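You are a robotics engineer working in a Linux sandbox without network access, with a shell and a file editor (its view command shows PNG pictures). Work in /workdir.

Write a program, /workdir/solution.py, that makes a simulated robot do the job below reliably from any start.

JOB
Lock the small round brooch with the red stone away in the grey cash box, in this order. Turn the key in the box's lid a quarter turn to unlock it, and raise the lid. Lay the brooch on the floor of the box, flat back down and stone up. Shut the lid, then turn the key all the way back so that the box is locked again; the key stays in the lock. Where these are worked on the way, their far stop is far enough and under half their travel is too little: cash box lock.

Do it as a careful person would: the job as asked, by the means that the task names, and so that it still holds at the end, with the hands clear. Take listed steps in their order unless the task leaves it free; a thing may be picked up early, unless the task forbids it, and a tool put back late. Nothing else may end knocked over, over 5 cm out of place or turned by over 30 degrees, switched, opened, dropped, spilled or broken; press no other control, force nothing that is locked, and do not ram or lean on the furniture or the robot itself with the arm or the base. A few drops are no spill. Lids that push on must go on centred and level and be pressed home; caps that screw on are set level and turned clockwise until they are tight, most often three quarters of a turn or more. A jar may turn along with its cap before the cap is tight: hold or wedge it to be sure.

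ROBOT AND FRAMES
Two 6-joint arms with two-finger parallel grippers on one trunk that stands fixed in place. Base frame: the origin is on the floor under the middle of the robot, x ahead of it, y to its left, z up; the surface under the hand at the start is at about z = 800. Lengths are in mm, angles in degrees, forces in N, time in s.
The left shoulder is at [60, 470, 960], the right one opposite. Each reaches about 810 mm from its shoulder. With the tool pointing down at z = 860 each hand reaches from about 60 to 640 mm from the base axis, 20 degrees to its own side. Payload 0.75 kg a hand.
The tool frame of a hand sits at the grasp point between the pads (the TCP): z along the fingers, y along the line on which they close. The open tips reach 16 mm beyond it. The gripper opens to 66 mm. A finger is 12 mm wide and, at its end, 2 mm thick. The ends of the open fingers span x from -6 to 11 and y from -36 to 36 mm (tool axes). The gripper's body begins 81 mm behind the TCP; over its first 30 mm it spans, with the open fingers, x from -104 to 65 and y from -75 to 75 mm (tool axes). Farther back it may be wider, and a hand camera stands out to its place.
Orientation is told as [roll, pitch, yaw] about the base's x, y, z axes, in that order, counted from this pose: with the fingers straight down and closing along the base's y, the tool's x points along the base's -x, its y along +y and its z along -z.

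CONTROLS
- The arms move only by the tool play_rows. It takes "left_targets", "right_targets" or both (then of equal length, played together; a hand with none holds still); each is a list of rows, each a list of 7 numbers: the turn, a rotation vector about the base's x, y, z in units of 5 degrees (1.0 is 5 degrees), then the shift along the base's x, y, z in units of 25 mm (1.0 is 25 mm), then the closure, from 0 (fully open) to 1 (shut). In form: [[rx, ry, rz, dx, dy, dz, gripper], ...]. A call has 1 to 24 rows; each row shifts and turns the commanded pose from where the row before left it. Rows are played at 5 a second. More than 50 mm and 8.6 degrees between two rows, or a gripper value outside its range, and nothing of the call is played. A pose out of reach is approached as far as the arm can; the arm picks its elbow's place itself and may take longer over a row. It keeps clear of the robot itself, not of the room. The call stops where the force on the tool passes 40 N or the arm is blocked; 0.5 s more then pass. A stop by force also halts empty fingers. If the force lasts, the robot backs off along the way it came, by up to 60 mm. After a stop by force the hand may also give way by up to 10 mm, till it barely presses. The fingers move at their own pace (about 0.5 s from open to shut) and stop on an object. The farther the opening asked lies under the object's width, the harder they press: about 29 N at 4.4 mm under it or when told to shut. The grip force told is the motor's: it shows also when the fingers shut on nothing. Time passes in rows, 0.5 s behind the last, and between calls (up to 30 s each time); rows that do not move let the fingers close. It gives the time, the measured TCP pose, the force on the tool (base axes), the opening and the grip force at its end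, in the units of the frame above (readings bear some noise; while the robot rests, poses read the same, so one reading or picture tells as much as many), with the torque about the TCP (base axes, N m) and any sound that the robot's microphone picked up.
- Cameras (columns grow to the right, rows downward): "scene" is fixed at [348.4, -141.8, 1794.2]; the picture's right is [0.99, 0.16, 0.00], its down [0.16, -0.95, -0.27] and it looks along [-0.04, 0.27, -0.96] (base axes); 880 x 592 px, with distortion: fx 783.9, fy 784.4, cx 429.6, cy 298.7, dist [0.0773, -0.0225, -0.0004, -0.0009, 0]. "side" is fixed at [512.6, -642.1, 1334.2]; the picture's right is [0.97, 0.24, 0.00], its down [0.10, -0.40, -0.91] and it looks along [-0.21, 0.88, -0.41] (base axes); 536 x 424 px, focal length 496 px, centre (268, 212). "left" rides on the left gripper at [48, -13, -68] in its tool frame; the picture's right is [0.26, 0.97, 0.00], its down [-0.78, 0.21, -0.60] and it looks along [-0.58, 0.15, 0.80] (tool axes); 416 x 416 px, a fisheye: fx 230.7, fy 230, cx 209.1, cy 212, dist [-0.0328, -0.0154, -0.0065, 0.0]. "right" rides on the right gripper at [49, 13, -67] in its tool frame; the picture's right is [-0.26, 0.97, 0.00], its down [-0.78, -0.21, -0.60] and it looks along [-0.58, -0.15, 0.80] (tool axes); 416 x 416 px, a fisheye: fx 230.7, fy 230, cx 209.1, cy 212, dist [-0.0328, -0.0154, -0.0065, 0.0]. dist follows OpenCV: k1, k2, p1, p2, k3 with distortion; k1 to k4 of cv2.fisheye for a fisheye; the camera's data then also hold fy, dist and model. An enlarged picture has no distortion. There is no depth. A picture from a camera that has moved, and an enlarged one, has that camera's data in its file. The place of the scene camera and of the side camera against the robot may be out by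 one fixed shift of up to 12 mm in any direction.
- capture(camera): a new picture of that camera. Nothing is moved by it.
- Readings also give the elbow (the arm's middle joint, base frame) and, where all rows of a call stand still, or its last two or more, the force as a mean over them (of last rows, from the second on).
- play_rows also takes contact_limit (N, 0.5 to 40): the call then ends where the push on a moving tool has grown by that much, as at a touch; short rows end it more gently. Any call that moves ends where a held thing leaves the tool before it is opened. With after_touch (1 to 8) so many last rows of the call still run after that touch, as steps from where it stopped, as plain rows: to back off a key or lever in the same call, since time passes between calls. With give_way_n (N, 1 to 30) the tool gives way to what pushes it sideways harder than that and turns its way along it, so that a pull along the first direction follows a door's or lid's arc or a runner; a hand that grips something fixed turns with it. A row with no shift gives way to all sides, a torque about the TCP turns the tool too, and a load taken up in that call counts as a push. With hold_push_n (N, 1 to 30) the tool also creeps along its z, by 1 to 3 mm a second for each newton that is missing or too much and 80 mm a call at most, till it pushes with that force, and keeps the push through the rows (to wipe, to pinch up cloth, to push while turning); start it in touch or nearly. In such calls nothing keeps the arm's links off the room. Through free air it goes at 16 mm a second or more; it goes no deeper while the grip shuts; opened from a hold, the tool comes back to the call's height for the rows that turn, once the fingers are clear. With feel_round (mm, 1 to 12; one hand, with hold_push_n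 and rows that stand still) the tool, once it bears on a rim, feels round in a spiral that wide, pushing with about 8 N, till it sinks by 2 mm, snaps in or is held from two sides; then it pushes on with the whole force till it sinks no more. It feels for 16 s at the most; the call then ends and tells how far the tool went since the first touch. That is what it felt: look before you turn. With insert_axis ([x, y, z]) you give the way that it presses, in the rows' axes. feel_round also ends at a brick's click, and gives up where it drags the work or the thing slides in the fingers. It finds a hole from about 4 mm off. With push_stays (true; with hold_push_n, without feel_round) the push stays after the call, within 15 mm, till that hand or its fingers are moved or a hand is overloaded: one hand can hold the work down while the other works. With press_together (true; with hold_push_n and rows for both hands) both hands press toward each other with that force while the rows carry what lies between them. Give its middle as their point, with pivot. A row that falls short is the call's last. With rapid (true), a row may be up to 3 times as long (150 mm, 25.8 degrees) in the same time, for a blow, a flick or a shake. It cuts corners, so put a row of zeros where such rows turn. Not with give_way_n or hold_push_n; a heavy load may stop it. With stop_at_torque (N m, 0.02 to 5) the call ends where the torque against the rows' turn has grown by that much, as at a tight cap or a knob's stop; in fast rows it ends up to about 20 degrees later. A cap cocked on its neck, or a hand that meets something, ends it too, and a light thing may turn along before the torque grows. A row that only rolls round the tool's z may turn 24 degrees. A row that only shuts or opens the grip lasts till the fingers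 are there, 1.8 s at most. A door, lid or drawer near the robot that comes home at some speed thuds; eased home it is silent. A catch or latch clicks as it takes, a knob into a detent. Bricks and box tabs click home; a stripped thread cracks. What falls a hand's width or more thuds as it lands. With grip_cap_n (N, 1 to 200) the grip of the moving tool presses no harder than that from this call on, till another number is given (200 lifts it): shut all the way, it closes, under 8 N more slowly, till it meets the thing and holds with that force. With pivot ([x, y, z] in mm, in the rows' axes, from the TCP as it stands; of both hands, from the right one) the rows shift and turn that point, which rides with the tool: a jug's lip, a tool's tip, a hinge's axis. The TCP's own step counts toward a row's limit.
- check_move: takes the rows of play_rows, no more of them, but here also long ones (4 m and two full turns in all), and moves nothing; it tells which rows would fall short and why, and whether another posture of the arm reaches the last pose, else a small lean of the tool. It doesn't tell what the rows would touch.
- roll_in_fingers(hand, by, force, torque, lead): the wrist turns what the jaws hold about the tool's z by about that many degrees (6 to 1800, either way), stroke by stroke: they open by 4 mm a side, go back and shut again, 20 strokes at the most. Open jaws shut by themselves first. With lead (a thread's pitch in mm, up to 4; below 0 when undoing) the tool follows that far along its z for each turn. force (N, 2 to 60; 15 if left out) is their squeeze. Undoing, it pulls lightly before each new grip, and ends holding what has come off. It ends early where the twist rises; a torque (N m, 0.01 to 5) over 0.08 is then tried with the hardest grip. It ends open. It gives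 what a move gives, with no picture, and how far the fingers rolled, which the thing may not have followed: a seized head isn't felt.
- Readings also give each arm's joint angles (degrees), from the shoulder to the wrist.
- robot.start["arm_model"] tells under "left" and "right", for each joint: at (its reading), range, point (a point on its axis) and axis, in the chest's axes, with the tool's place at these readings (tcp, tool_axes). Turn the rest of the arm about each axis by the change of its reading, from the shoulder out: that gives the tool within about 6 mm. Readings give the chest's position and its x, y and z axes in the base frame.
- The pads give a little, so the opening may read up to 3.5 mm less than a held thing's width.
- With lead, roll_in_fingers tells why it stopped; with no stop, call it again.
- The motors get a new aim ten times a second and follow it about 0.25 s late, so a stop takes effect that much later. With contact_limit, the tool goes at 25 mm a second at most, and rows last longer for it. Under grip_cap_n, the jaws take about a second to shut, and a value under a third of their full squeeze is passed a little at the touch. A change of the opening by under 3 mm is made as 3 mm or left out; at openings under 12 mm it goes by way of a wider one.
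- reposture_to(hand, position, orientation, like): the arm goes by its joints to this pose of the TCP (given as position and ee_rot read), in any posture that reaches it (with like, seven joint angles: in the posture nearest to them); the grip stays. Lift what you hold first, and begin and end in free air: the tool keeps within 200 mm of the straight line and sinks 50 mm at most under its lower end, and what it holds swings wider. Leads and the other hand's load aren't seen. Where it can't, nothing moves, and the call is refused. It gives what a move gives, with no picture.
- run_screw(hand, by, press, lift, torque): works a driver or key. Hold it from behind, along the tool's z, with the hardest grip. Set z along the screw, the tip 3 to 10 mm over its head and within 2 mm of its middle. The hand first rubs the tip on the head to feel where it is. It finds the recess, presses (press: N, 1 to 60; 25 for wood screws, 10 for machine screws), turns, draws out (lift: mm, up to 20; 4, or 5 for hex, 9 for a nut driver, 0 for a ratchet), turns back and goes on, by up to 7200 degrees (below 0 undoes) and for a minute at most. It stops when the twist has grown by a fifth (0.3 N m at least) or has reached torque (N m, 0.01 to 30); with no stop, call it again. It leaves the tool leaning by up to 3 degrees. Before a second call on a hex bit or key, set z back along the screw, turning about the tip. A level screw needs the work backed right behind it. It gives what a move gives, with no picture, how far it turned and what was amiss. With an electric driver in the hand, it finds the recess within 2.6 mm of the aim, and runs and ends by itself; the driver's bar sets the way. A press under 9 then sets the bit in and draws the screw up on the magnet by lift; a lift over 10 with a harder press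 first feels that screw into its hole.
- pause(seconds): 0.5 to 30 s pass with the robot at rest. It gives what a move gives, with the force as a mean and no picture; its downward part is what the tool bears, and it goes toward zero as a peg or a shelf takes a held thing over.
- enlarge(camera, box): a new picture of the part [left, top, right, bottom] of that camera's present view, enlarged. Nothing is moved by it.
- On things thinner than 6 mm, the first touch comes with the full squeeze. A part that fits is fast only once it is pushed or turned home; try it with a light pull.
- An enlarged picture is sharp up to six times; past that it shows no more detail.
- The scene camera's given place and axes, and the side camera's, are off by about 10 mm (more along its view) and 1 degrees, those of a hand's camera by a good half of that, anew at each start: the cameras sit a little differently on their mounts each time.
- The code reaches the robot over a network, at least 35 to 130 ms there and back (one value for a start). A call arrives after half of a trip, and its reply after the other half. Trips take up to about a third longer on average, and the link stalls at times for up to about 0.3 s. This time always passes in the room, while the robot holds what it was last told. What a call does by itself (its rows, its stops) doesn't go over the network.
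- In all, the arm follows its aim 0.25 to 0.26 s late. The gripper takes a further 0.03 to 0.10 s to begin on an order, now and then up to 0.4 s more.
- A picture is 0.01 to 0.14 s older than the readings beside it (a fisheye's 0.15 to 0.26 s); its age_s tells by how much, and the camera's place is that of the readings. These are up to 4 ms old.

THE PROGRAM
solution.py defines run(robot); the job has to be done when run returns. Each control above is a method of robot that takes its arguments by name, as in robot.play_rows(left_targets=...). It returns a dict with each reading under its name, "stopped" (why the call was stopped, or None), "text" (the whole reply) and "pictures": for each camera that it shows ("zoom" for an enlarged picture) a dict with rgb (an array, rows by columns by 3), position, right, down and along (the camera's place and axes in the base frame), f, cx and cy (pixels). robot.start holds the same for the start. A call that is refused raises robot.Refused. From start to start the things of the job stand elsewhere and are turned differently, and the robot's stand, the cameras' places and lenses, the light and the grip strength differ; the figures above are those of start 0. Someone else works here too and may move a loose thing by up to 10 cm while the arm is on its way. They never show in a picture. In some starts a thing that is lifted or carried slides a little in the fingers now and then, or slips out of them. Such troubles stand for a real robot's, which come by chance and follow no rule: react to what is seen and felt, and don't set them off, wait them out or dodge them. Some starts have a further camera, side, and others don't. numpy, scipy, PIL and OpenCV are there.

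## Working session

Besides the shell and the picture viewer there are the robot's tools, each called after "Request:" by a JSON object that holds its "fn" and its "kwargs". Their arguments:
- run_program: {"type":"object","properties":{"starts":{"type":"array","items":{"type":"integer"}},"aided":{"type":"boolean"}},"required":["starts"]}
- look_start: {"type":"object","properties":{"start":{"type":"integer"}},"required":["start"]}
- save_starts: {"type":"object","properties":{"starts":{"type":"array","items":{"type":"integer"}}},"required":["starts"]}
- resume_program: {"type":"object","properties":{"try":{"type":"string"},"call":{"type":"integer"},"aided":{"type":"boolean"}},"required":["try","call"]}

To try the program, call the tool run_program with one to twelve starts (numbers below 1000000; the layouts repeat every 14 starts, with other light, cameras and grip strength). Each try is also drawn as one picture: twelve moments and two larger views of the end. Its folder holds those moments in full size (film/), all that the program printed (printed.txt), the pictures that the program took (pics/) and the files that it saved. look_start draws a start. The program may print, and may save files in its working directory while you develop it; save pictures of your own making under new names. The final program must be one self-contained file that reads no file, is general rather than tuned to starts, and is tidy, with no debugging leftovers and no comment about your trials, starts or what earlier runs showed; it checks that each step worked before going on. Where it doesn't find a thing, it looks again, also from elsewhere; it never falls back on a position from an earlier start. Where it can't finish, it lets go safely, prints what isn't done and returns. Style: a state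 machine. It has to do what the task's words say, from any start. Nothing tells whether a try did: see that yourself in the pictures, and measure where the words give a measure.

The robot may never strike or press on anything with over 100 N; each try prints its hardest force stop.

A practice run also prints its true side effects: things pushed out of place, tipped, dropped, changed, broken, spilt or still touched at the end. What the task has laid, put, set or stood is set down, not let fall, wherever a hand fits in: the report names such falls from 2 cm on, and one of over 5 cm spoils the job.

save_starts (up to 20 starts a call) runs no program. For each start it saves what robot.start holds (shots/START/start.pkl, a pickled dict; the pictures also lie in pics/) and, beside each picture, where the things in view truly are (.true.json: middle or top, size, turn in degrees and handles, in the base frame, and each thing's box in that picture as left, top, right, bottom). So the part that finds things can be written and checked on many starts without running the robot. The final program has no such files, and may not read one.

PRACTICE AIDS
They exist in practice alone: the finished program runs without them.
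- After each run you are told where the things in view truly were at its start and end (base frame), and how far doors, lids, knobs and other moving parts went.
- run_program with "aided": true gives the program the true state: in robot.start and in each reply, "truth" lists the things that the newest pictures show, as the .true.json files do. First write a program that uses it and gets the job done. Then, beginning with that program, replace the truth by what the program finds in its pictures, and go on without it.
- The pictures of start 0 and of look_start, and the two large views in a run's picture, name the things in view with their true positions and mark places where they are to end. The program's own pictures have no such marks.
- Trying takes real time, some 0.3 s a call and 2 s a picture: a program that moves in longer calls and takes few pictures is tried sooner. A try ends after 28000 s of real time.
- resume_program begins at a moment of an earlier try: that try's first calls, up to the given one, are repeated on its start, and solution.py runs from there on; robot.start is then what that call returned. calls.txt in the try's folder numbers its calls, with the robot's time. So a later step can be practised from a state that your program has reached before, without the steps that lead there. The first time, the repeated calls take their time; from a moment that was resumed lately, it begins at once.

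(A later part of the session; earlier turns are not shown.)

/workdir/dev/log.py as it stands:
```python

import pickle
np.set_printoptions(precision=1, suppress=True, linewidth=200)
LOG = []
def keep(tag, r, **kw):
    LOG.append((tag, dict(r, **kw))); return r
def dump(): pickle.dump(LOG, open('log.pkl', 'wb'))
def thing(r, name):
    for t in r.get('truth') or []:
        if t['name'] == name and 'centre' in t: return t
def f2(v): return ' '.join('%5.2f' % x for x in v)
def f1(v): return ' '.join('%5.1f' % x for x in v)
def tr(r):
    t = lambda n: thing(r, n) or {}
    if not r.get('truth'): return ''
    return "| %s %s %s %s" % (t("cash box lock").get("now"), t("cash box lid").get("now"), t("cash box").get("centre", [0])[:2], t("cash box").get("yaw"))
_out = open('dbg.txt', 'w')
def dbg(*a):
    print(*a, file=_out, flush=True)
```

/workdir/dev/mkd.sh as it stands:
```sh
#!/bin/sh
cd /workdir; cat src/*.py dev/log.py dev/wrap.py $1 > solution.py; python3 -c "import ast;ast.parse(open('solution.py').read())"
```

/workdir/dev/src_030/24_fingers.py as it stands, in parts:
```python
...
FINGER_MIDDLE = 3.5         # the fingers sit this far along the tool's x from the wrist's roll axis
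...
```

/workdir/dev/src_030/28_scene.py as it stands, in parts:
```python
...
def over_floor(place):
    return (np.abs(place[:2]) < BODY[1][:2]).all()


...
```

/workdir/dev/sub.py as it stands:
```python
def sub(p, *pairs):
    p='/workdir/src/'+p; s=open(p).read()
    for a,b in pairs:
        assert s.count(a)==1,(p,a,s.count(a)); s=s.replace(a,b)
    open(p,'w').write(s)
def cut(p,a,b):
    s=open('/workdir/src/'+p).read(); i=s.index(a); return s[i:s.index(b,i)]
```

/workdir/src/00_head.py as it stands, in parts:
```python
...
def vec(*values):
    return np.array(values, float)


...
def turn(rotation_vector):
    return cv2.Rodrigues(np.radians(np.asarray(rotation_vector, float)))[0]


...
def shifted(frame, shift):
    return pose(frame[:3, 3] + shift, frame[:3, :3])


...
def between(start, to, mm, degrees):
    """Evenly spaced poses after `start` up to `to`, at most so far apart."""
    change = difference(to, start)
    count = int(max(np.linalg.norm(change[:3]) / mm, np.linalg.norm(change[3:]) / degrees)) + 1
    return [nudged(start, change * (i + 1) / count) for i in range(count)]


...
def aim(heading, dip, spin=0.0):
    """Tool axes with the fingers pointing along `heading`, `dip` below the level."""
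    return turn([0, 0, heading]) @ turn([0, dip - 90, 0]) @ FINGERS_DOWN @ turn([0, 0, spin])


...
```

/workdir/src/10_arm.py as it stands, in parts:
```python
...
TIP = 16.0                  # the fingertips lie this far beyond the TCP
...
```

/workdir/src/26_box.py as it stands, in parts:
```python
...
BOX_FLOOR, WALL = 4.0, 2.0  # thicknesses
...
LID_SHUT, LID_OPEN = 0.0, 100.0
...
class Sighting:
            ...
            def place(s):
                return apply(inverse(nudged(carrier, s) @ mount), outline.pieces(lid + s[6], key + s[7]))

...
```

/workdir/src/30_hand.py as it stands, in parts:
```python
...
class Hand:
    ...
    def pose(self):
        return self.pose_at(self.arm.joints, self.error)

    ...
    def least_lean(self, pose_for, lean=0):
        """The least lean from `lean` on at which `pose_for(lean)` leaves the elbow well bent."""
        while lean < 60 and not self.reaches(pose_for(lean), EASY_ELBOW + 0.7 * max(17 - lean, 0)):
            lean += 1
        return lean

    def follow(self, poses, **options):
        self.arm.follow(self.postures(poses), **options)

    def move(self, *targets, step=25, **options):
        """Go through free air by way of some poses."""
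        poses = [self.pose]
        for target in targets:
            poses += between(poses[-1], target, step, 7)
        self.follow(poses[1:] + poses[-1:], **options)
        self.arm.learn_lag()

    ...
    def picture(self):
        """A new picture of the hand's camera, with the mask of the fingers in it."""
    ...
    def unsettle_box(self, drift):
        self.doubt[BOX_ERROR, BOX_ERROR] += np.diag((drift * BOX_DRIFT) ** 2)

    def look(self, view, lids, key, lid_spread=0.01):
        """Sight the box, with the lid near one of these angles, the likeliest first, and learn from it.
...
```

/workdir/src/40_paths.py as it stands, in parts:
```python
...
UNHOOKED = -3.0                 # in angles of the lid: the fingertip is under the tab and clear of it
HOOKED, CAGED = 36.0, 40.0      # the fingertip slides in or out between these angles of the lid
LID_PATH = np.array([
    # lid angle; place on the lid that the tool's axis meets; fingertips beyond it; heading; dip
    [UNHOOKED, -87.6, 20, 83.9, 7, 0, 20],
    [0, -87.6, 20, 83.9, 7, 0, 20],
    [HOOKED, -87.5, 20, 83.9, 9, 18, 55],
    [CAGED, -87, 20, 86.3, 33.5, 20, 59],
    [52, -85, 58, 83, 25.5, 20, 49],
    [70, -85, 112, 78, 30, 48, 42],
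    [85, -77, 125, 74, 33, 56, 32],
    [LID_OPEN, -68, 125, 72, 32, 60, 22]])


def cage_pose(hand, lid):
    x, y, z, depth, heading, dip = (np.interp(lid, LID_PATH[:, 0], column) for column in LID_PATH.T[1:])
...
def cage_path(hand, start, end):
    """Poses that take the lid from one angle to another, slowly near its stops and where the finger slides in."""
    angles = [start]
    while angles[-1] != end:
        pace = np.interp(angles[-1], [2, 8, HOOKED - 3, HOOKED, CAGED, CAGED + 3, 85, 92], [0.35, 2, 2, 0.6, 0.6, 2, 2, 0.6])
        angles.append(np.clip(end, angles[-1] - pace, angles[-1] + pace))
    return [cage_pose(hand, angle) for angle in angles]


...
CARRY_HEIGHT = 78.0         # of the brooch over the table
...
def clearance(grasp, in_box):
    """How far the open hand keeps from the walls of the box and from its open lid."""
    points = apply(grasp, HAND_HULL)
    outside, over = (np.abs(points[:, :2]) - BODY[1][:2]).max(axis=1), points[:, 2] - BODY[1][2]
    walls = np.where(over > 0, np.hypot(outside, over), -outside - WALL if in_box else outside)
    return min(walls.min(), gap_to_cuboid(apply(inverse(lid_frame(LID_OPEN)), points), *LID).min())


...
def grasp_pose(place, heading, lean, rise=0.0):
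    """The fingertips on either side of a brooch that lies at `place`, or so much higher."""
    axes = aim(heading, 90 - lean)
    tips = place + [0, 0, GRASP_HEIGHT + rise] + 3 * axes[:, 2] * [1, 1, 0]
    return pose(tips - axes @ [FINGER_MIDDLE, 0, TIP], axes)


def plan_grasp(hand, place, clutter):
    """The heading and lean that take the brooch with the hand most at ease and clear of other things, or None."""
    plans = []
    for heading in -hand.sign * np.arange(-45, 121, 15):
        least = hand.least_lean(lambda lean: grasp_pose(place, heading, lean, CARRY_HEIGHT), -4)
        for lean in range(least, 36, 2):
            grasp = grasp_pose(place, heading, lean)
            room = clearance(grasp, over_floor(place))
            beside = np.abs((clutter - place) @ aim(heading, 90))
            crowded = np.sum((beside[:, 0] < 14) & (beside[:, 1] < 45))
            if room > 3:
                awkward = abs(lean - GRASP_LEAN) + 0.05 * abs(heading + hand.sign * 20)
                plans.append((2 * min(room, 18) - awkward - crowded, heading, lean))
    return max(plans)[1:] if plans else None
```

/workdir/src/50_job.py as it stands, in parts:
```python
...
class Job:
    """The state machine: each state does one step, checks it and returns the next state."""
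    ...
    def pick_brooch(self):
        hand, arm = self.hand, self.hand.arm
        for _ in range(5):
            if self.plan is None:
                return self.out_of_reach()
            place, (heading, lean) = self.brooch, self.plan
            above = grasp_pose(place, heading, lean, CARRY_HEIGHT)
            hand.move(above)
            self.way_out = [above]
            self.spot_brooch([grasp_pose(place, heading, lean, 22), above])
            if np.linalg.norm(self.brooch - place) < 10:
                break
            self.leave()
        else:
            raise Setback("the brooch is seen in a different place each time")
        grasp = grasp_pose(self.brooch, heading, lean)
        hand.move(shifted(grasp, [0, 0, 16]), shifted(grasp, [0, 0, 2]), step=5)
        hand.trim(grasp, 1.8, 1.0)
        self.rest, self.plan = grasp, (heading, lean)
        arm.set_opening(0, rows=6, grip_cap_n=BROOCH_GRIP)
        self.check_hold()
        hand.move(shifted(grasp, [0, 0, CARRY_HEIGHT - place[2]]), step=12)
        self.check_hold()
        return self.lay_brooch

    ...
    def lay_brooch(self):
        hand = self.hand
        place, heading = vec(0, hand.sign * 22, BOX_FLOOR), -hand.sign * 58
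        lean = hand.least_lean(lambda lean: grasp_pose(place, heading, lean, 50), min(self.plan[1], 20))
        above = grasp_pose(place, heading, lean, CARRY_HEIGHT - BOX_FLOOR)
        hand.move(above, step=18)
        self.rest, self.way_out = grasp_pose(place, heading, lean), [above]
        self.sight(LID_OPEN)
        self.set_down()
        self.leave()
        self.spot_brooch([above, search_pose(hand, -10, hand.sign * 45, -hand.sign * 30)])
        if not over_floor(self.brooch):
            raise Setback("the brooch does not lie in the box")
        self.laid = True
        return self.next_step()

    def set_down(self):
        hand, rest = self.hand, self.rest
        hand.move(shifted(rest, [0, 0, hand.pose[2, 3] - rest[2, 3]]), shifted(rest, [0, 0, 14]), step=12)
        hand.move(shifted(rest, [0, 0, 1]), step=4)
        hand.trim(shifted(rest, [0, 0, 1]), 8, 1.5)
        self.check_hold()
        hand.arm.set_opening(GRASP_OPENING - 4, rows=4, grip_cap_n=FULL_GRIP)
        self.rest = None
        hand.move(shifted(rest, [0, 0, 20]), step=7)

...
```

```bash
cd /workdir; python3 - <<'EOF'
exec(open('dev/sub.py').read())
sub('40_paths.py',
('''    [HOOKED, -87.5, 20, 83.9, 9, 18, 55],
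    [CAGED, -87, 20, 86.3, 33.5, 20, 59],
    [52, -85, 58, 83, 25.5, 20, 49],''','''    [HOOKED, -87.5, 20, 83.9, 8, 0, HOOKED + 20.5],
    [CAGED, -87, 20, 86.3, 33, 0, CAGED + 20.5],
    [52, -85, 58, 83, 25, 14, 50],'''),
('HOOKED, CAGED = 36.0, 40.0 ','HOOKED, CAGED = 36.0, 37.5 '),
('''        pace = np.interp(angles[-1], [2, 8, HOOKED - 3, HOOKED, CAGED, CAGED + 3, 85, 92], [0.35, 2, 2, 0.6, 0.6, 2, 2, 0.6])
''','''        pace = np.interp(angles[-1], *LID_PACE.T)
'''),
('''    [LID_OPEN, -68, 125, 72, 32, 60, 22]])
''','''    [LID_OPEN, -68, 125, 72, 32, 60, 22]])
LID_PACE = np.array([   # lid angle; degrees a row
    (2, 0.35), (8, 2), (HOOKED - 3, 2), (HOOKED, 0.22), (CAGED, 0.22), (CAGED + 2, 2), (85, 2), (92, 0.6)])
'''),
('''def plan_grasp(''','''def carry_pose(place, heading, lean):
    """Higher than the walls of the box, and leaning a little more to keep the elbow bent."""
    return grasp_pose(place, heading, lean + 6, CARRY_HEIGHT - place[2])


def grasp_lean(hand, place, heading, least):
    return hand.least_lean(lambda lean: grasp_pose(place, heading, lean, 50), least)


def plan_grasp('''),
('''        least = hand.least_lean(lambda lean: grasp_pose(place, heading, lean, CARRY_HEIGHT), -4)
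        for lean in range(least, 36, 2):
            grasp = grasp_pose(place, heading, lean)
            room = clearance(grasp, over_floor(place))
            beside = np.abs((clutter - place) @ aim(heading, 90))
            crowded = np.sum((beside[:, 0] < 14) & (beside[:, 1] < 45))
''','''        beside = np.abs((clutter - place) @ aim(heading, 90))
        crowded = np.sum((beside[:, 0] < 14) & (beside[:, 1] < 45))
        for lean in range(grasp_lean(hand, place, heading, -4), 36, 2):
            room = clearance(grasp_pose(place, heading, lean), over_floor(place))
'''))
sub('50_job.py',
('''            above = grasp_pose(place, heading, lean, CARRY_HEIGHT)
''','''            above = carry_pose(place, heading, lean)
'''),
('''        hand.move(shifted(grasp, [0, 0, CARRY_HEIGHT - place[2]]), step=12)
''','''        hand.move(carry_pose(self.brooch, heading, lean), step=12)
'''),
('''        lean = hand.least_lean(lambda lean: grasp_pose(place, heading, lean, 50), min(self.plan[1], 20))
        above = grasp_pose(place, heading, lean, CARRY_HEIGHT - BOX_FLOOR)
''','''        lean = grasp_lean(hand, place, heading, min(self.plan[1], 20))
        above = carry_pose(place, heading, lean)
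'''),
('''        hand.move(shifted(rest, [0, 0, hand.pose[2, 3] - rest[2, 3]]), shifted(rest, [0, 0, 14]), step=12)
''','''        hand.move(self.way_out[0], shifted(rest, [0, 0, 14]), step=12)
'''))
EOF
cat > dev/x5.py <<'EOF'
_sw = Job.swing_lid; _cp = cage_pose; _off = [np.zeros(3)]
def cage_pose(hand, lid):
    P = _cp(hand, lid); c = vec(FINGER_MIDDLE, -hand.sign * 21, TIP); R = turn(_off[0])
    return P @ pose(c - R @ c, R)
class Done(Exception): pass
def swing_lid(self, start, end):
    if start != HOOKED: return _sw(self, start, end)
    hand = self.hand
    for o in ((0, 0, 0), (0, 0, 1.5), (0, 0, -1.5), (0, 0, 0), (0, 0, 3), (0, 0, -3)):
        _off[0] = vec(*o)
        hand.follow(between(hand.pose, cage_pose(hand, HOOKED), 2, 1))
        dbg('offset', o, tr(hand.arm.reply))
        hand.unsettle_box(10); _sw(self, HOOKED, CAGED); dbg('tilt %.1f' % np.degrees(np.arcsin(hand.pose[1, 1])))
        hand.unsettle_box(10); _sw(self, CAGED, HOOKED)
    raise Done
Job.swing_lid = swing_lid
def run(robot):
    try: Job(robot).run()
    except Done: pass
EOF
dev/mkd.sh dev/x5.py
```

```text
(no output)
```

Request:
{"fn": "run_program", "kwargs": {"starts": [70,71,80], "aided": true}}

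```text
start 70: the program ran to its end; ended at 142 s after 102 calls; force stops 0; side effects: cash box was pushed out of place; cash key was pushed out of place; cash box lid is still touched; picture: runs/034_start70/film.png
truly, at the start (base frame, mm): cash box lock middle [445.0, 53.0, 877.0], turned to -0.0 degrees (shut 0.0, open 90.0); cash box lid middle [498.0, 53.0, 878.0], turned to -0.0 degrees (shut 0.0, open 100.0); brooch middle [339.0, 138.0, 806.0], turned 132.0 degrees; cash box key middle [445.0, 53.0, 901.0], turned 90.0 degrees; moisture meter switch middle [400.0, 326.0, 833.0], slid to 0.0 (shut 0.0, open 22.0); moisture meter middle [419.0, 285.0, 812.0], turned -70.0 degrees; cash box middle [500.0, 53.0, 830.0], turned -90.0 degrees; stuffed envelope middle [400.0, -217.0, 812.0], turned -90.0 degrees; stuffed envelope middle [400.0, -217.0, 804.0], turned -90.0 degrees
truly, at the end (base frame, mm): cash box lock middle [559.0, 45.0, 950.0], turned to 90.0 degrees (shut 0.0, open 90.0); cash box lid middle [604.0, 43.0, 923.0], turned to 32.2 degrees (shut 0.0, open 100.0); brooch middle [339.0, 138.0, 806.0], turned 132.0 degrees; cash box top [583.0, 43.0, 804.0], turned -92.0 degrees; cash box key middle [571.0, 44.0, 970.0], turned -2.0 degrees; cash box middle [583.0, 43.0, 830.0], turned -92.0 degrees; moisture meter middle [419.0, 285.0, 812.0], turned -70.0 degrees; moisture meter switch middle [400.0, 326.0, 833.0], slid to 0.0 (shut 0.0, open 22.0); stuffed envelope middle [400.0, -217.0, 812.0], turned -90.0 degrees; stuffed envelope middle [400.0, -217.0, 804.0], turned -90.0 degrees; stored box middle [680.0, 433.0, 950.0], turned 90.0 degrees; stored box middle [680.0, 433.0, 850.0], turned -90.0 degrees
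truly, parts that move: cash box lock turns from 0 (shut) to 90 (open) degrees: -0 at the start, -0 to 90 on the way, 90 at the end; cash box lid turns from 0 (shut) to 100 (open) degrees: -0 at the start, -0 to 37.3 on the way, 32.2 at the end; moisture meter switch slides from 0 (shut) to 22 (open) mm: 0 at the start, 0 to 0 on the way, 0 at the end
raise_lid: the lid did not come along

start 71: the program ran to its end; ended at 148 s after 105 calls; force stops 0; side effects: cash box was pushed out of place; cash key was pushed out of place; cash box lid is still touched; picture: runs/034_start71/film.png
truly, at the start (base frame, mm): cash box lock middle [495.0, -124.0, 877.0], turned to -0.0 degrees (shut 0.0, open 90.0); cash box lid middle [548.0, -124.0, 878.0], turned to -0.0 degrees (shut 0.0, open 100.0); brooch middle [413.0, -96.0, 806.0], turned 53.0 degrees; cash box key middle [495.0, -124.0, 901.0], turned 90.0 degrees; moisture meter switch middle [450.0, 149.0, 833.0], slid to 0.0 (shut 0.0, open 22.0); moisture meter middle [469.0, 108.0, 812.0], turned -70.0 degrees; stuffed envelope middle [450.0, -394.0, 812.0], turned -90.0 degrees; stuffed envelope middle [450.0, -394.0, 804.0], turned -90.0 degrees; cash box middle [550.0, -124.0, 830.0], turned -90.0 degrees
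truly, at the end (base frame, mm): cash box lock middle [607.0, -118.0, 955.0], turned to 90.0 degrees (shut 0.0, open 90.0); cash box lid middle [652.0, -115.0, 925.0], turned to 34.4 degrees (shut 0.0, open 100.0); brooch middle [413.0, -96.0, 806.0], turned 53.0 degrees; cash box top [628.0, -117.0, 804.0], turned -86.0 degrees; cash box key middle [621.0, -117.0, 974.0], turned 4.0 degrees; cash box middle [628.0, -117.0, 830.0], turned -86.0 degrees; duster middle [747.0, -348.0, 801.0], its own corners [[842.0, -435.0, 801.0], [835.0, -258.0, 801.0], [658.0, -263.0, 801.0], [664.0, -440.0, 801.0]], 100% lying open; moisture meter middle [469.0, 108.0, 812.0], turned -70.0 degrees; stuffed envelope middle [450.0, -394.0, 812.0], turned -90.0 degrees; stuffed envelope middle [450.0, -394.0, 804.0], turned -90.0 degrees; moisture meter switch middle [450.0, 149.0, 833.0], slid to 0.0 (shut 0.0, open 22.0); stored box middle [730.0, 256.0, 950.0], turned 90.0 degrees; stored box middle [730.0, 256.0, 850.0], turned -90.0 degrees
truly, parts that move: cash box lock turns from 0 (shut) to 90 (open) degrees: -0 at the start, -0 to 90 on the way, 90 at the end; cash box lid turns from 0 (shut) to 100 (open) degrees: -0 at the start, -0 to 37.3 on the way, 34.4 at the end; moisture meter switch slides from 0 (shut) to 22 (open) mm: 0 at the start, 0 to 0 on the way, 0 at the end
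raise_lid: the lid did not come along

start 80: the program ran to its end; ended at 98 s after 70 calls; force stops 0; side effects: cash key was pushed out of place; picture: runs/034_start80/film.png
truly, at the start (base frame, mm): cash box lock middle [491.0, 20.0, 877.0], turned to 0.0 degrees (shut 0.0, open 90.0); cash box lid middle [544.0, 20.0, 878.0], turned to -0.0 degrees (shut 0.0, open 100.0); brooch middle [331.0, -62.0, 806.0], turned 84.0 degrees; cash box key middle [491.0, 20.0, 901.0], turned 90.0 degrees; stuffed envelope middle [446.0, -250.0, 812.0], turned -90.0 degrees; moisture meter switch middle [446.0, 293.0, 833.0], slid to 0.0 (shut 0.0, open 22.0); stuffed envelope middle [446.0, -250.0, 804.0], turned -90.0 degrees; moisture meter middle [465.0, 252.0, 812.0], turned -70.0 degrees; cash box middle [546.0, 20.0, 830.0], turned -90.0 degrees
truly, at the end (base frame, mm): cash box lid middle [587.0, 15.0, 878.0], turned to -0.0 degrees (shut 0.0, open 100.0); brooch middle [331.0, -62.0, 806.0], turned 84.0 degrees; cash box top [589.0, 15.0, 804.0], turned -92.0 degrees; cash box key middle [534.0, 17.0, 901.0], turned -2.0 degrees; cash box middle [589.0, 15.0, 830.0], turned -92.0 degrees; moisture meter middle [465.0, 252.0, 812.0], turned -70.0 degrees; moisture meter switch middle [446.0, 293.0, 833.0], slid to 0.0 (shut 0.0, open 22.0); stuffed envelope middle [446.0, -250.0, 812.0], turned -90.0 degrees; stuffed envelope middle [446.0, -250.0, 804.0], turned -90.0 degrees; stored box middle [726.0, 400.0, 950.0], turned 90.0 degrees; stored box middle [726.0, 400.0, 850.0], turned -90.0 degrees; duster middle [697.0, -398.0, 801.0], its own corners [[792.0, -485.0, 801.0], [785.0, -308.0, 801.0], [608.0, -313.0, 801.0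], [614.0, -490.0, 801.0]], 100% lying open
truly, parts that move: cash box lock turns from 0 (shut) to 90 (open) degrees: 0 at the start, 0 to 90 on the way, 90 at the end; cash box lid turns from 0 (shut) to 100 (open) degrees: -0 at the start, -0 to 36.7 on the way, -0 at the end; moisture meter switch slides from 0 (shut) to 22 (open) mm: 0 at the start, 0 to 0 on the way, 0 at the end
```

```bash
cd /workdir; for d in runs/034_*; do echo $d; sed -n '/offset/,$p' $d/dbg.txt | sed 's/look.*lid/lid/; s/| 90.0//' | tr -s ' ' | paste - - - - | cut -c1-220; done
```

```text
runs/034_start70
offset (0, 0, 0) 35.9 [500.0, 53.0] -90.0	 lid 36.3 hook -65.1 20.9 54.1 36.0 [500.0, 53.0] -90.0	tilt -0.2	 lid 37.0 hook -85.5 24.2 59.3 36.3 [500.0, 53.0] -90.0
offset (0, 0, 1.5) 36.1 [500.0, 53.0] -90.0	 lid 36.0 hook -67.5 20.4 54.3 35.5 [501.0, 53.0] -90.0	tilt -1.7	 lid 36.6 hook -86.3 22.8 59.4 35.6 [501.0, 53.0] -90.0
offset (0, 0, -1.5) 35.9 [501.0, 53.0] -90.0	 lid 33.5 hook -78.6 20.9 55.1 32.1 [513.0, 52.0] -90.0	tilt 1.2	 lid 33.8 hook -94.9 24.5 62.7 33.0 [521.0, 52.0] -91.0
 !! 70.3 ['None', 'thud'] F -13.8 16.9 -3.7	offset (0, 0, 0) -0.0 [521.0, 52.0] -91.0	 lid 0.5 -0.0 [521.0, 52.0] -91.0	 SETBACK the lid did not come along
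== recover 72.5	== survey 74.4	 lid 0.0 -0.0 [521.0, 52.0] -91.0	 read_key 90.1
== raise_lid 78.6	 lid -0.0 -0.0 [521.0, 52.0] -91.0	 lid 0.0 -0.0 [521.0, 52.0] -91.0	 lid 36.6 hook -88.7 23.8 59.6 36.4 [521.0, 52.0] -91.0
offset (0, 0, 0) 35.3 [522.0, 52.0] -91.0	 lid 37.0 hook -67.3 21.7 55.4 37.0 [522.0, 52.0] -91.0	tilt -0.1	 lid 35.6 hook -83.8 23.8 59.0 35.1 [522.0, 52.0] -91.0
offset (0, 0, 1.5) 35.0 [522.0, 52.0] -91.0	 lid 37.5 hook -66.5 20.7 55.4 37.3 [522.0, 51.0] -91.0	tilt -1.3	 lid 36.1 hook -85.2 24.8 59.2 35.5 [522.0, 51.0] -91.0
offset (0, 0, -1.5) 35.4 [522.0, 51.0] -91.0	 lid 34.8 hook -78.1 21.2 55.9 33.6 [535.0, 50.0] -91.0	tilt 0.9	 lid 32.4 hook -93.2 24.9 61.9 31.8 [544.0, 50.0] -91.0
offset (0, 0, 0) 35.6 [545.0, 49.0] -91.0	 lid 36.9 hook -67.8 23.2 55.4 36.3 [545.0, 49.0] -91.0	tilt -0.1	 lid 35.7 hook -83.9 22.3 59.4 34.9 [545.0, 49.0] -91.0
offset (0, 0, 3) 35.6 [545.0, 49.0] -91.0	 lid 34.1 hook -78.0 22.0 55.6 32.6 [558.0, 48.0] -92.0	tilt -2.0	 lid 35.5 hook -84.7 21.5 59.0 34.3 [558.0, 48.0] -92.0
offset (0, 0, -3) 34.5 [558.0, 48.0] -92.0	 lid 33.8 hook -78.6 23.4 55.4 32.3 [574.0, 45.0] -92.0	tilt 2.6	 lid 33.2 hook -90.9 22.6 60.9 32.2 [583.0, 43.0] -92.0
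 SETBACK 			
runs/034_start71
offset (0, 0, 0) 36.3 [550.0, -124.0] -90.0	 lid 37.1 hook -64.0 -23.0 54.8 37.3 [550.0, -124.0] -90.0	tilt 0.1	 lid 35.7 hook -87.3 -26.1 60.0 35.8 [550.0, -124.0] -90.0
offset (0, 0, 1.5) 36.1 [550.0, -124.0] -90.0	 lid 36.8 hook -65.9 -22.6 55.1 37.2 [551.0, -124.0] -90.0	tilt 1.6	 lid 36.0 hook -87.5 -26.0 59.8 36.0 [551.0, -124.0] -90.0
offset (0, 0, -1.5) 36.0 [551.0, -124.0] -90.0	 lid 37.0 hook -64.8 -22.1 54.9 37.1 [551.0, -124.0] -90.0	tilt -1.5	 lid 35.8 hook -86.6 -25.3 59.8 35.9 [551.0, -124.0] -90.0
offset (0, 0, 0) 35.9 [551.0, -124.0] -90.0	 lid 36.5 hook -65.7 -22.8 54.7 36.7 [552.0, -124.0] -90.0	tilt -0.1	 lid 36.1 hook -86.2 -25.3 59.9 36.2 [552.0, -124.0] -90.0
offset (0, 0, 3) 36.0 [552.0, -124.0] -90.0	 lid 33.5 hook -77.9 -22.4 56.1 32.9 [568.0, -122.0] -90.0	tilt 3.1	 lid 34.0 hook -94.6 -22.7 61.2 33.2 [577.0, -122.0] -89.0
 !! 84.8 ['None', 'thud'] F -11.9 -9.5 -2.0	offset (0, 0, -3) -0.0 [577.0, -122.0] -89.0	 lid -0.2 -0.0 [577.0, -122.0] -89.0	 SETBACK the lid did not come along
== recover 87.0	== survey 88.7	 lid 0.0 -0.0 [577.0, -122.0] -89.0	 read_key 93.6
== raise_lid 92.0	 lid -0.0 -0.0 [577.0, -122.0] -89.0	 lid 0.0 -0.0 [577.0, -122.0] -89.0	 lid 36.1 hook -85.4 -22.5 60.0 36.4 [577.0, -122.0] -89.0
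offset (0, 0, 0) 35.8 [577.0, -122.0] -89.0	 lid 36.5 hook -65.7 -21.6 54.5 36.6 [577.0, -122.0] -89.0	tilt -0.2	 lid 35.6 hook -83.7 -23.7 59.7 35.6 [577.0, -122.0] -89.0
offset (0, 0, 1.5) 34.9 [577.0, -122.0] -89.0	 lid 33.5 hook -77.8 -21.2 56.4 33.1 [590.0, -120.0] -89.0	tilt 1.1	 lid 35.6 hook -84.2 -23.1 59.6 35.6 [591.0, -120.0] -89.0
offset (0, 0, -1.5) 35.8 [591.0, -120.0] -89.0	 lid 36.2 hook -69.3 -21.3 55.0 36.0 [594.0, -120.0] -88.0	tilt -1.4	 lid 35.3 hook -82.9 -23.6 59.7 35.3 [594.0, -120.0] -88.0
offset (0, 0, 0) 34.4 [594.0, -120.0] -88.0	 lid 36.5 hook -66.5 -20.8 54.9 36.4 [594.0, -120.0] -88.0	tilt -0.2	 lid 35.4 hook -82.3 -23.5 59.8 35.5 [594.0, -120.0] -88.0
offset (0, 0, 3) 35.1 [594.0, -120.0] -88.0	 lid 33.9 hook -78.0 -20.5 56.3 33.6 [606.0, -118.0] -88.0	tilt 3.0	 lid 33.6 hook -90.9 -23.9 59.9 33.2 [615.0, -118.0] -88.0
offset (0, 0, -3) 35.8 [615.0, -118.0] -88.0	 lid 33.6 hook -77.1 -21.1 56.7 33.1 [627.0, -117.0] -86.0	tilt -2.0	 lid 34.6 hook -83.7 -24.6 59.6 34.4 [628.0, -117.0] -86.0
 SETBACK 			
runs/034_start80
offset (0, 0, 0) 34.5 [546.0, 20.0] -90.0	 lid 36.4 hook -70.6 23.8 54.2 36.6 [547.0, 20.0] -90.0	tilt 0.2	 lid 35.2 hook -80.2 24.6 58.7 35.3 [547.0, 20.0] -90.0
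offset (0, 0, 1.5) 34.6 [547.0, 20.0] -90.0	 lid 36.4 hook -66.9 21.4 54.3 36.4 [547.0, 20.0] -90.0	tilt -1.4	 lid 34.7 hook -84.2 26.7 59.1 34.7 [547.0, 20.0] -90.0
offset (0, 0, -1.5) 35.3 [547.0, 20.0] -90.0	 lid 36.4 hook -66.5 21.4 54.2 36.4 [548.0, 20.0] -90.0	tilt 0.9	 lid 35.0 hook -84.1 26.9 59.3 35.0 [548.0, 20.0] -90.0
offset (0, 0, 0) 36.5 [548.0, 20.0] -90.0	 lid 36.6 hook -66.9 21.2 54.5 36.6 [549.0, 20.0] -90.0	tilt 0.1	 lid 34.7 hook -83.9 26.7 59.2 34.6 [549.0, 20.0] -90.0
offset (0, 0, 3) 36.2 [549.0, 20.0] -90.0	 lid 34.5 hook -77.0 22.6 55.5 34.0 [558.0, 18.0] -91.0	tilt -2.7	 lid 33.1 hook -92.1 27.1 60.6 32.7 [565.0, 17.0] -92.0
offset (0, 0, -3) 35.6 [565.0, 17.0] -92.0	 lid 34.1 hook -77.6 20.9 56.3 33.5 [576.0, 14.0] -91.0	tilt 2.4	 lid 30.8 hook -96.0 24.4 64.5 9.6 [589.0, 15.0] -92.0
 SETBACK 			
```

```bash
cd /workdir; python3 - <<'EOF'
exec(open('dev/sub.py').read())
sub('40_paths.py',
('''    [52, -85, 58, 83, 25, 14, 50],''','''    [46, -85, 36, 83, 25, 2, 46],
    [53, -85, 60, 83, 25, 15, 49],'''))
EOF
cat > dev/x5.py <<'EOF'
_sw = Job.swing_lid; _cp = cage_pose; _off = [np.zeros(3)]
def cage_pose(hand, lid):
    P = _cp(hand, lid); c = vec(FINGER_MIDDLE, -hand.sign * 21, TIP); R = turn(_off[0])
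    return P @ pose(c - R @ c, R)
class Done(Exception): pass
def swing_lid(self, start, end):
    if start != HOOKED: return _sw(self, start, end)
    hand = self.hand
    for n, o in ((1, 2), (1, 3.5), (1, -3.5), (2, 2), (2, -3.5), (2, 3.5), (1, 5)):
        _off[0] = vec(0, 0, -hand.sign * o)
        hand.follow(between(hand.pose, cage_pose(hand, HOOKED), 2, 1))
        dbg('rows', n, 'offset', o, tr(hand.arm.reply))
        hand.follow([cage_pose(hand, a) for a in np.linspace(HOOKED, CAGED, n + 1)] + [cage_pose(hand, CAGED)])
        hand.unsettle_box(20); hand.look(hand.picture(), (CAGED, 0), self.key, 3)
        dbg('tilt %.1f' % np.degrees(np.arcsin(hand.pose[1, 1])))
        hand.follow(between(hand.pose, cage_pose(hand, HOOKED), 3.5, 1))
        hand.unsettle_box(10)
        if hand.look(hand.picture(), (HOOKED, 0), self.key, 3) < 10: break
    raise Done
Job.swing_lid = swing_lid
def run(robot):
    try: Job(robot).run()
    except Done: pass
EOF
dev/mkd.sh dev/x5.py
```

```text
(no output)
```

Request:
{"fn": "run_program", "kwargs": {"starts": [70,77], "aided": true}}

```text
start 70: the program ran to its end; ended at 89 s after 69 calls; force stops 0; side effects: cash key was pushed out of place; cash box lid is still touched; picture: runs/035_start70/film.png
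truly, at the start (base frame, mm): cash box lock middle [445.0, 53.0, 877.0], turned to -0.0 degrees (shut 0.0, open 90.0); cash box lid middle [498.0, 53.0, 878.0], turned to -0.0 degrees (shut 0.0, open 100.0); brooch middle [339.0, 138.0, 806.0], turned 132.0 degrees; cash box key middle [445.0, 53.0, 901.0], turned 90.0 degrees; moisture meter switch middle [400.0, 326.0, 833.0], slid to 0.0 (shut 0.0, open 22.0); moisture meter middle [419.0, 285.0, 812.0], turned -70.0 degrees; cash box middle [500.0, 53.0, 830.0], turned -90.0 degrees; stuffed envelope middle [400.0, -217.0, 812.0], turned -90.0 degrees; stuffed envelope middle [400.0, -217.0, 804.0], turned -90.0 degrees
truly, at the end (base frame, mm): cash box lock middle [503.0, 51.0, 954.0], turned to 90.0 degrees (shut 0.0, open 90.0); cash box lid middle [547.0, 49.0, 925.0], turned to 34.1 degrees (shut 0.0, open 100.0); brooch middle [339.0, 138.0, 806.0], turned 132.0 degrees; cash box top [524.0, 50.0, 804.0], turned -91.0 degrees; cash box key middle [516.0, 50.0, 974.0], turned -1.0 degrees; cash box middle [524.0, 50.0, 830.0], turned -91.0 degrees; moisture meter middle [419.0, 285.0, 812.0], turned -70.0 degrees; moisture meter switch middle [400.0, 326.0, 833.0], slid to 0.0 (shut 0.0, open 22.0); stuffed envelope middle [400.0, -217.0, 812.0], turned -90.0 degrees; stuffed envelope middle [400.0, -217.0, 804.0], turned -90.0 degrees; stored box middle [680.0, 433.0, 950.0], turned 90.0 degrees; stored box middle [680.0, 433.0, 850.0], turned -90.0 degrees
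truly, parts that move: cash box lock turns from 0 (shut) to 90 (open) degrees: -0 at the start, -0 to 90 on the way, 90 at the end; cash box lid turns from 0 (shut) to 100 (open) degrees: -0 at the start, -0 to 36.4 on the way, 34.1 at the end; moisture meter switch slides from 0 (shut) to 22 (open) mm: 0 at the start, 0 to 0 on the way, 0 at the end

start 77: the program ran to its end; ended at 92 s after 71 calls; force stops 0; side effects: cash key was pushed out of place; cash box lid is still touched; picture: runs/035_start77/film.png
truly, at the start (base frame, mm): cash box lock middle [445.0, -150.0, 877.0], turned to -0.0 degrees (shut 0.0, open 90.0); cash box lid middle [498.0, -150.0, 878.0], turned to -0.0 degrees (shut 0.0, open 100.0); brooch middle [329.0, -102.0, 806.0], turned 168.0 degrees; cash box key middle [445.0, -150.0, 901.0], turned 90.0 degrees; stuffed envelope middle [400.0, -420.0, 812.0], turned -90.0 degrees; cash box middle [500.0, -150.0, 830.0], turned -90.0 degrees; stuffed envelope middle [400.0, -420.0, 804.0], turned -90.0 degrees; stored box middle [680.0, 230.0, 950.0], turned 90.0 degrees
truly, at the end (base frame, mm): cash box lock middle [511.0, -148.0, 957.0], turned to 90.0 degrees (shut 0.0, open 90.0); cash box lid middle [554.0, -147.0, 927.0], turned to 35.9 degrees (shut 0.0, open 100.0); brooch middle [329.0, -102.0, 806.0], turned 168.0 degrees; cash box top [529.0, -148.0, 804.0], turned -88.0 degrees; cash box key middle [525.0, -148.0, 976.0], turned 2.0 degrees; cash box middle [529.0, -148.0, 830.0], turned -88.0 degrees; stuffed envelope middle [400.0, -420.0, 812.0], turned -90.0 degrees; stuffed envelope middle [400.0, -420.0, 804.0], turned -90.0 degrees; moisture meter middle [419.0, 82.0, 812.0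], turned -70.0 degrees; moisture meter switch middle [400.0, 123.0, 833.0], slid to 0.0 (shut 0.0, open 22.0); duster middle [697.0, -448.0, 801.0], its own corners [[792.0, -535.0, 801.0], [785.0, -358.0, 801.0], [608.0, -363.0, 801.0], [614.0, -540.0, 801.0]], 100% lying open; stored box middle [680.0, 230.0, 950.0], turned 90.0 degrees; stored box middle [680.0, 230.0, 850.0], turned -90.0 degrees
truly, parts that move: cash box lock turns from 0 (shut) to 90 (open) degrees: -0 at the start, -0 to 90 on the way, 90 at the end; cash box lid turns from 0 (shut) to 100 (open) degrees: -0 at the start, -0 to 37.2 on the way, 35.9 at the end; moisture meter switch slides from 0 (shut) to 22 (open) mm: 0 at the start, 0 to 0 on the way, 0 at the end
```

```bash
cd /workdir; for d in runs/035_*; do echo $d; sed -n '/offset/,$p' $d/dbg.txt | sed 's/look.*lid/lid/; s/| 90.0//' | tr -s ' ' | paste - - - - | cut -c1-220; done
```

```text
runs/035_start70
rows 1 offset 2 34.7 [500.0, 53.0] -90.0	 lid 35.7 hook -69.1 23.5 54.3 35.5 [500.0, 53.0] -90.0	tilt 1.7	 lid 35.1 hook -83.1 25.9 58.5 34.6 [500.0, 53.0] -90.0
rows 1 offset 3.5 34.7 [500.0, 53.0] -90.0	 lid 36.7 hook -69.1 22.5 55.0 36.4 [501.0, 53.0] -90.0	tilt 3.3	 lid 34.5 hook -87.1 26.6 59.1 34.3 [501.0, 53.0] -90.0
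rows 1 offset -3.5 35.4 [501.0, 53.0] -90.0	 lid 35.2 hook -69.7 20.5 53.7 34.5 [507.0, 52.0] -91.0	tilt -3.7	 lid 34.6 hook -84.4 25.6 58.7 33.8 [507.0, 52.0] -91.0
rows 2 offset 2 33.5 [507.0, 52.0] -91.0	 lid 35.5 hook -66.9 23.0 53.3 35.1 [508.0, 52.0] -91.0	tilt 1.7	 lid 35.2 hook -83.6 25.9 59.1 34.6 [508.0, 52.0] -91.0
rows 2 offset -3.5 35.8 [508.0, 52.0] -91.0	 lid 35.8 hook -68.7 22.5 54.2 35.1 [510.0, 52.0] -91.0	tilt -3.4	 lid 34.8 hook -83.3 26.1 58.3 34.1 [510.0, 52.0] -91.0
rows 2 offset 3.5 33.8 [510.0, 52.0] -91.0	 lid 32.2 hook -78.8 22.9 56.7 31.5 [523.0, 50.0] -92.0	tilt 3.8	 lid 35.3 hook -85.1 24.6 59.9 34.8 [524.0, 50.0] -91.0
rows 1 offset 5 34.2 [524.0, 50.0] -91.0	 lid 36.6 hook -67.1 21.3 53.8 35.9 [524.0, 50.0] -91.0	tilt 4.5	 lid 34.5 hook -82.5 25.9 59.0 34.1 [524.0, 50.0] -91.0
 SETBACK 			
runs/035_start77
rows 1 offset 2 36.8 [500.0, -150.0] -90.0	 lid 33.1 hook -74.5 -25.5 54.7 33.0 [511.0, -149.0] -89.0	tilt 2.7	 lid 37.1 hook -88.9 -26.4 59.6 37.1 [511.0, -149.0] -89.0
rows 1 offset 3.5 36.4 [511.0, -149.0] -89.0	 lid 36.9 hook -63.7 -21.5 52.9 36.7 [512.0, -149.0] -89.0	tilt 3.7	 lid 35.9 hook -85.5 -25.2 59.6 35.8 [512.0, -149.0] -89.0
rows 1 offset -3.5 35.8 [512.0, -149.0] -89.0	 lid 36.2 hook -65.8 -24.2 53.7 36.0 [513.0, -149.0] -89.0	tilt -3.1	 lid 35.8 hook -85.4 -26.0 59.9 35.8 [513.0, -149.0] -89.0
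rows 2 offset 2 35.2 [513.0, -149.0] -89.0	 lid 32.8 hook -78.3 -23.1 56.4 32.5 [527.0, -148.0] -89.0	tilt 2.6	 lid 35.2 hook -85.8 -25.4 59.6 35.1 [527.0, -148.0] -89.0
rows 2 offset -3.5 36.1 [527.0, -148.0] -89.0	 lid 35.9 hook -65.8 -24.3 53.7 35.8 [528.0, -148.0] -88.0	tilt -3.2	 lid 35.9 hook -85.1 -25.0 59.9 35.9 [528.0, -148.0] -88.0
rows 2 offset 3.5 35.4 [528.0, -148.0] -88.0	 lid 36.4 hook -64.4 -23.1 52.8 36.2 [529.0, -148.0] -88.0	tilt 3.6	 lid 36.0 hook -85.6 -25.7 59.7 35.9 [529.0, -148.0] -88.0
rows 1 offset 5 35.3 [529.0, -148.0] -88.0	 lid 36.4 hook -65.8 -23.5 53.1 36.3 [529.0, -148.0] -88.0	tilt 5.1	 lid 36.0 hook -86.4 -25.3 59.4 35.8 [529.0, -148.0] -88.0
 SETBACK 			
```

```bash
cd /workdir; cat > dev/x5.py <<'EOF'
_sw = Job.swing_lid; _cp = cage_pose; _off = [np.zeros(3)]
def cage_pose(hand, lid, extra=0):
    P = _cp(hand, lid); c = vec(FINGER_MIDDLE, -hand.sign * 21, TIP); R = turn(_off[0] + [0, 0, extra])
    return P @ pose(c - R @ c, R)
class Done(Exception): pass
def swing_lid(self, start, end):
    if start != HOOKED: return _sw(self, start, end)
    hand = self.hand
    for y, o, w in ((28, -2.5, 0), (28, -5, 0), (31, -2.5, 0), (34, -2.5, 0), (25, -2.5, 0), (28, 0, 0), (28, -2.5, 0), (20, 2, 4), (20, -2.5, 4), (20, 0, 4), (25, -4, 0)):
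        _off[0] = vec(0, 0, -hand.sign * o); LID_PATH[2:4, 2] = y
        hand.follow(between(hand.pose, cage_pose(hand, HOOKED), 2, 1))
        dbg('y', y, 'offset', o, 'wiggle', w, tr(hand.arm.reply))
        hand.follow([cage_pose(hand, a, w * (-1) ** i * (0 < i < 9)) for i, a in enumerate(np.linspace(HOOKED, CAGED, 11 if w else 8))])
        hand.unsettle_box(20); hand.look(hand.picture(), (CAGED, 0), self.key, 3)
        dbg('tilt %.1f' % np.degrees(np.arcsin(hand.pose[1, 1])))
        hand.follow(between(hand.pose, cage_pose(hand, HOOKED), 3.5, 1))
        hand.unsettle_box(10)
        if hand.look(hand.picture(), (HOOKED, 0), self.key, 3) < 10: break
    raise Done
Job.swing_lid = swing_lid
def run(robot):
    try: Job(robot).run()
    except Done: pass
EOF
dev/mkd.sh dev/x5.py
```

```text
(no output)
```

Request:
{"fn": "run_program", "kwargs": {"starts": [70,77,76], "aided": true}}

```text
start 70: the program ran to its end; ended at 125 s after 91 calls; force stops 0; side effects: cash key was pushed out of place; cash box lid is still touched; picture: runs/036_start70/film.png
truly, at the start (base frame, mm): cash box lock middle [445.0, 53.0, 877.0], turned to -0.0 degrees (shut 0.0, open 90.0); cash box lid middle [498.0, 53.0, 878.0], turned to -0.0 degrees (shut 0.0, open 100.0); brooch middle [339.0, 138.0, 806.0], turned 132.0 degrees; cash box key middle [445.0, 53.0, 901.0], turned 90.0 degrees; moisture meter switch middle [400.0, 326.0, 833.0], slid to 0.0 (shut 0.0, open 22.0); moisture meter middle [419.0, 285.0, 812.0], turned -70.0 degrees; cash box middle [500.0, 53.0, 830.0], turned -90.0 degrees; stuffed envelope middle [400.0, -217.0, 812.0], turned -90.0 degrees; stuffed envelope middle [400.0, -217.0, 804.0], turned -90.0 degrees
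truly, at the end (base frame, mm): cash box lock middle [525.0, 46.0, 955.0], turned to 90.0 degrees (shut 0.0, open 90.0); cash box lid middle [568.0, 42.0, 926.0], turned to 34.7 degrees (shut 0.0, open 100.0); brooch middle [339.0, 138.0, 806.0], turned 132.0 degrees; cash box top [545.0, 44.0, 804.0], turned -95.0 degrees; cash box key middle [538.0, 45.0, 975.0], turned -5.0 degrees; cash box middle [545.0, 44.0, 830.0], turned -95.0 degrees; moisture meter middle [419.0, 285.0, 812.0], turned -70.0 degrees; moisture meter switch middle [400.0, 326.0, 833.0], slid to 0.0 (shut 0.0, open 22.0); stuffed envelope middle [400.0, -217.0, 812.0], turned -90.0 degrees; stuffed envelope middle [400.0, -217.0, 804.0], turned -90.0 degrees; stored box middle [680.0, 433.0, 950.0], turned 90.0 degrees; stored box middle [680.0, 433.0, 850.0], turned -90.0 degrees
truly, parts that move: cash box lock turns from 0 (shut) to 90 (open) degrees: -0 at the start, -0 to 90 on the way, 90 at the end; cash box lid turns from 0 (shut) to 100 (open) degrees: -0 at the start, -0 to 37.4 on the way, 34.7 at the end; moisture meter switch slides from 0 (shut) to 22 (open) mm: 0 at the start, 0 to 0 on the way, 0 at the end

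start 77: the program ran to its end; ended at 126 s after 88 calls; force stops 0; side effects: cash key was pushed out of place; cash box lid is still touched; picture: runs/036_start77/film.png
truly, at the start (base frame, mm): cash box lock middle [445.0, -150.0, 877.0], turned to -0.0 degrees (shut 0.0, open 90.0); cash box lid middle [498.0, -150.0, 878.0], turned to -0.0 degrees (shut 0.0, open 100.0); brooch middle [329.0, -102.0, 806.0], turned 168.0 degrees; cash box key middle [445.0, -150.0, 901.0], turned 90.0 degrees; stuffed envelope middle [400.0, -420.0, 812.0], turned -90.0 degrees; cash box middle [500.0, -150.0, 830.0], turned -90.0 degrees; stuffed envelope middle [400.0, -420.0, 804.0], turned -90.0 degrees; stored box middle [680.0, 230.0, 950.0], turned 90.0 degrees
truly, at the end (base frame, mm): cash box lock middle [499.0, -148.0, 956.0], turned to 90.0 degrees (shut 0.0, open 90.0); cash box lid middle [543.0, -147.0, 926.0], turned to 35.0 degrees (shut 0.0, open 100.0); brooch middle [329.0, -102.0, 806.0], turned 168.0 degrees; cash box top [519.0, -148.0, 804.0], turned -88.0 degrees; cash box key middle [513.0, -148.0, 975.0], turned 2.0 degrees; cash box middle [519.0, -148.0, 830.0], turned -88.0 degrees; stuffed envelope middle [400.0, -420.0, 812.0], turned -90.0 degrees; stuffed envelope middle [400.0, -420.0, 804.0], turned -90.0 degrees; moisture meter middle [419.0, 82.0, 812.0], turned -70.0 degrees; moisture meter switch middle [400.0, 123.0, 833.0], slid to 0.0 (shut 0.0, open 22.0); duster middle [697.0, -448.0, 801.0], its own corners [[792.0, -535.0, 801.0], [785.0, -358.0, 801.0], [608.0, -363.0, 801.0], [614.0, -540.0, 801.0]], 100% lying open; stored box middle [680.0, 230.0, 950.0], turned 90.0 degrees; stored box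 middle [680.0, 230.0, 850.0], turned -90.0 degrees
truly, parts that move: cash box lock turns from 0 (shut) to 90 (open) degrees: -0 at the start, -0 to 90 on the way, 90 at the end; cash box lid turns from 0 (shut) to 100 (open) degrees: -0 at the start, -0 to 36.7 on the way, 35 at the end; moisture meter switch slides from 0 (shut) to 22 (open) mm: 0 at the start, 0 to 0 on the way, 0 at the end

start 76: the program ran to its end; ended at 301 s after 193 calls; force stops 13, the hardest at 40 N; side effects: cash key was pushed out of place; cash box was pushed out of place; picture: runs/036_start76/film.png
truly, at the start (base frame, mm): cash box lock middle [445.0, 105.0, 877.0], turned to -0.0 degrees (shut 0.0, open 90.0); cash box lid middle [498.0, 105.0, 878.0], turned to -0.0 degrees (shut 0.0, open 100.0); brooch middle [362.0, 140.0, 806.0], turned -38.0 degrees; cash box key middle [445.0, 105.0, 901.0], turned 90.0 degrees; moisture meter switch middle [400.0, 378.0, 833.0], slid to 0.0 (shut 0.0, open 22.0); moisture meter middle [419.0, 337.0, 812.0], turned -70.0 degrees; cash box middle [500.0, 105.0, 830.0], turned -90.0 degrees
truly, at the end (base frame, mm): cash box lock middle [585.0, 25.0, 877.0], turned to 90.0 degrees (shut 0.0, open 90.0); cash box lid middle [638.0, 26.0, 878.0], turned to -0.0 degrees (shut 0.0, open 100.0); brooch middle [362.0, 140.0, 806.0], turned -38.0 degrees; moisture meter switch middle [400.0, 378.0, 833.0], slid to 0.0 (shut 0.0, open 22.0); moisture meter middle [419.0, 337.0, 812.0], turned -70.0 degrees; stuffed envelope middle [400.0, -165.0, 812.0], turned -90.0 degrees; stuffed envelope middle [400.0, -165.0, 804.0], turned -90.0 degrees; stored box middle [680.0, 485.0, 950.0], turned 90.0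 degrees; stored box middle [680.0, 485.0, 850.0], turned -90.0 degrees
truly, parts that move: cash box lock turns from 0 (shut) to 90 (open) degrees: -0 at the start, -0 to 90 on the way, 90 at the end; cash box lid turns from 0 (shut) to 100 (open) degrees: -0 at the start, -0 to 35.2 on the way, -0 at the end; moisture meter switch slides from 0 (shut) to 22 (open) mm: 0 at the start, 0 to 0 on the way, 0 at the end
raise_lid: stopped in row 9 (left hand): the force on the tool passed its limit at 40 N (the readings are from after the stop); the commanded pose is now the measured one
raise_lid: stopped in row 3 (left hand): the force on the tool passed its limit at 40 N (the readings are from after the stop); the commanded pose is now the measured one
survey: stopped in row 3 (left hand): the force on the tool passed its limit at 40 N (the readings are from after the stop); the commanded pose is now the measured one
raise_lid: stopped in row 5 (left hand): the force on the tool passed its limit at 40 N (the readings are from after the stop); the commanded pose is now the measured one
raise_lid: stopped in row 14 (left hand): the force on the tool passed its limit at 40 N (the readings are from after the stop); the commanded pose is now the measured one
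raise_lid: stopped in row 14 (left hand): the force on the tool passed its limit at 40 N (the readings are from after the stop); the commanded pose is now the measured one
raise_lid: stopped in row 6 (left hand): the force on the tool passed its limit at 40 N (the readings are from after the stop); the commanded pose is now the measured one
raise_lid: stopped in row 4 (left hand): the force on the tool passed its limit at 40 N (the readings are from after the stop); the commanded pose is now the measured one
raise_lid: stopped in row 3 (left hand): the force on the tool passed its limit at 40 N (the readings are from after the stop); the commanded pose is now the measured one
survey: stopped in row 3 (left hand): the force on the tool passed its limit at 40 N (the readings are from after the stop); the commanded pose is now the measured one
raise_lid: stopped in row 6 (left hand): the force on the tool passed its limit at 40 N (the readings are from after the stop); the commanded pose is now the measured one
raise_lid: stopped in row 11 (left hand): the force on the tool passed its limit at 40 N (the readings are from after the stop); the commanded pose is now the measured one
raise_lid: stopped in row 14 (left hand): the force on the tool passed its limit at 40 N (the readings are from after the stop); the commanded pose is now the measured one
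Not done: raise the lid, lay the brooch in, shut the lid, lock the box
```

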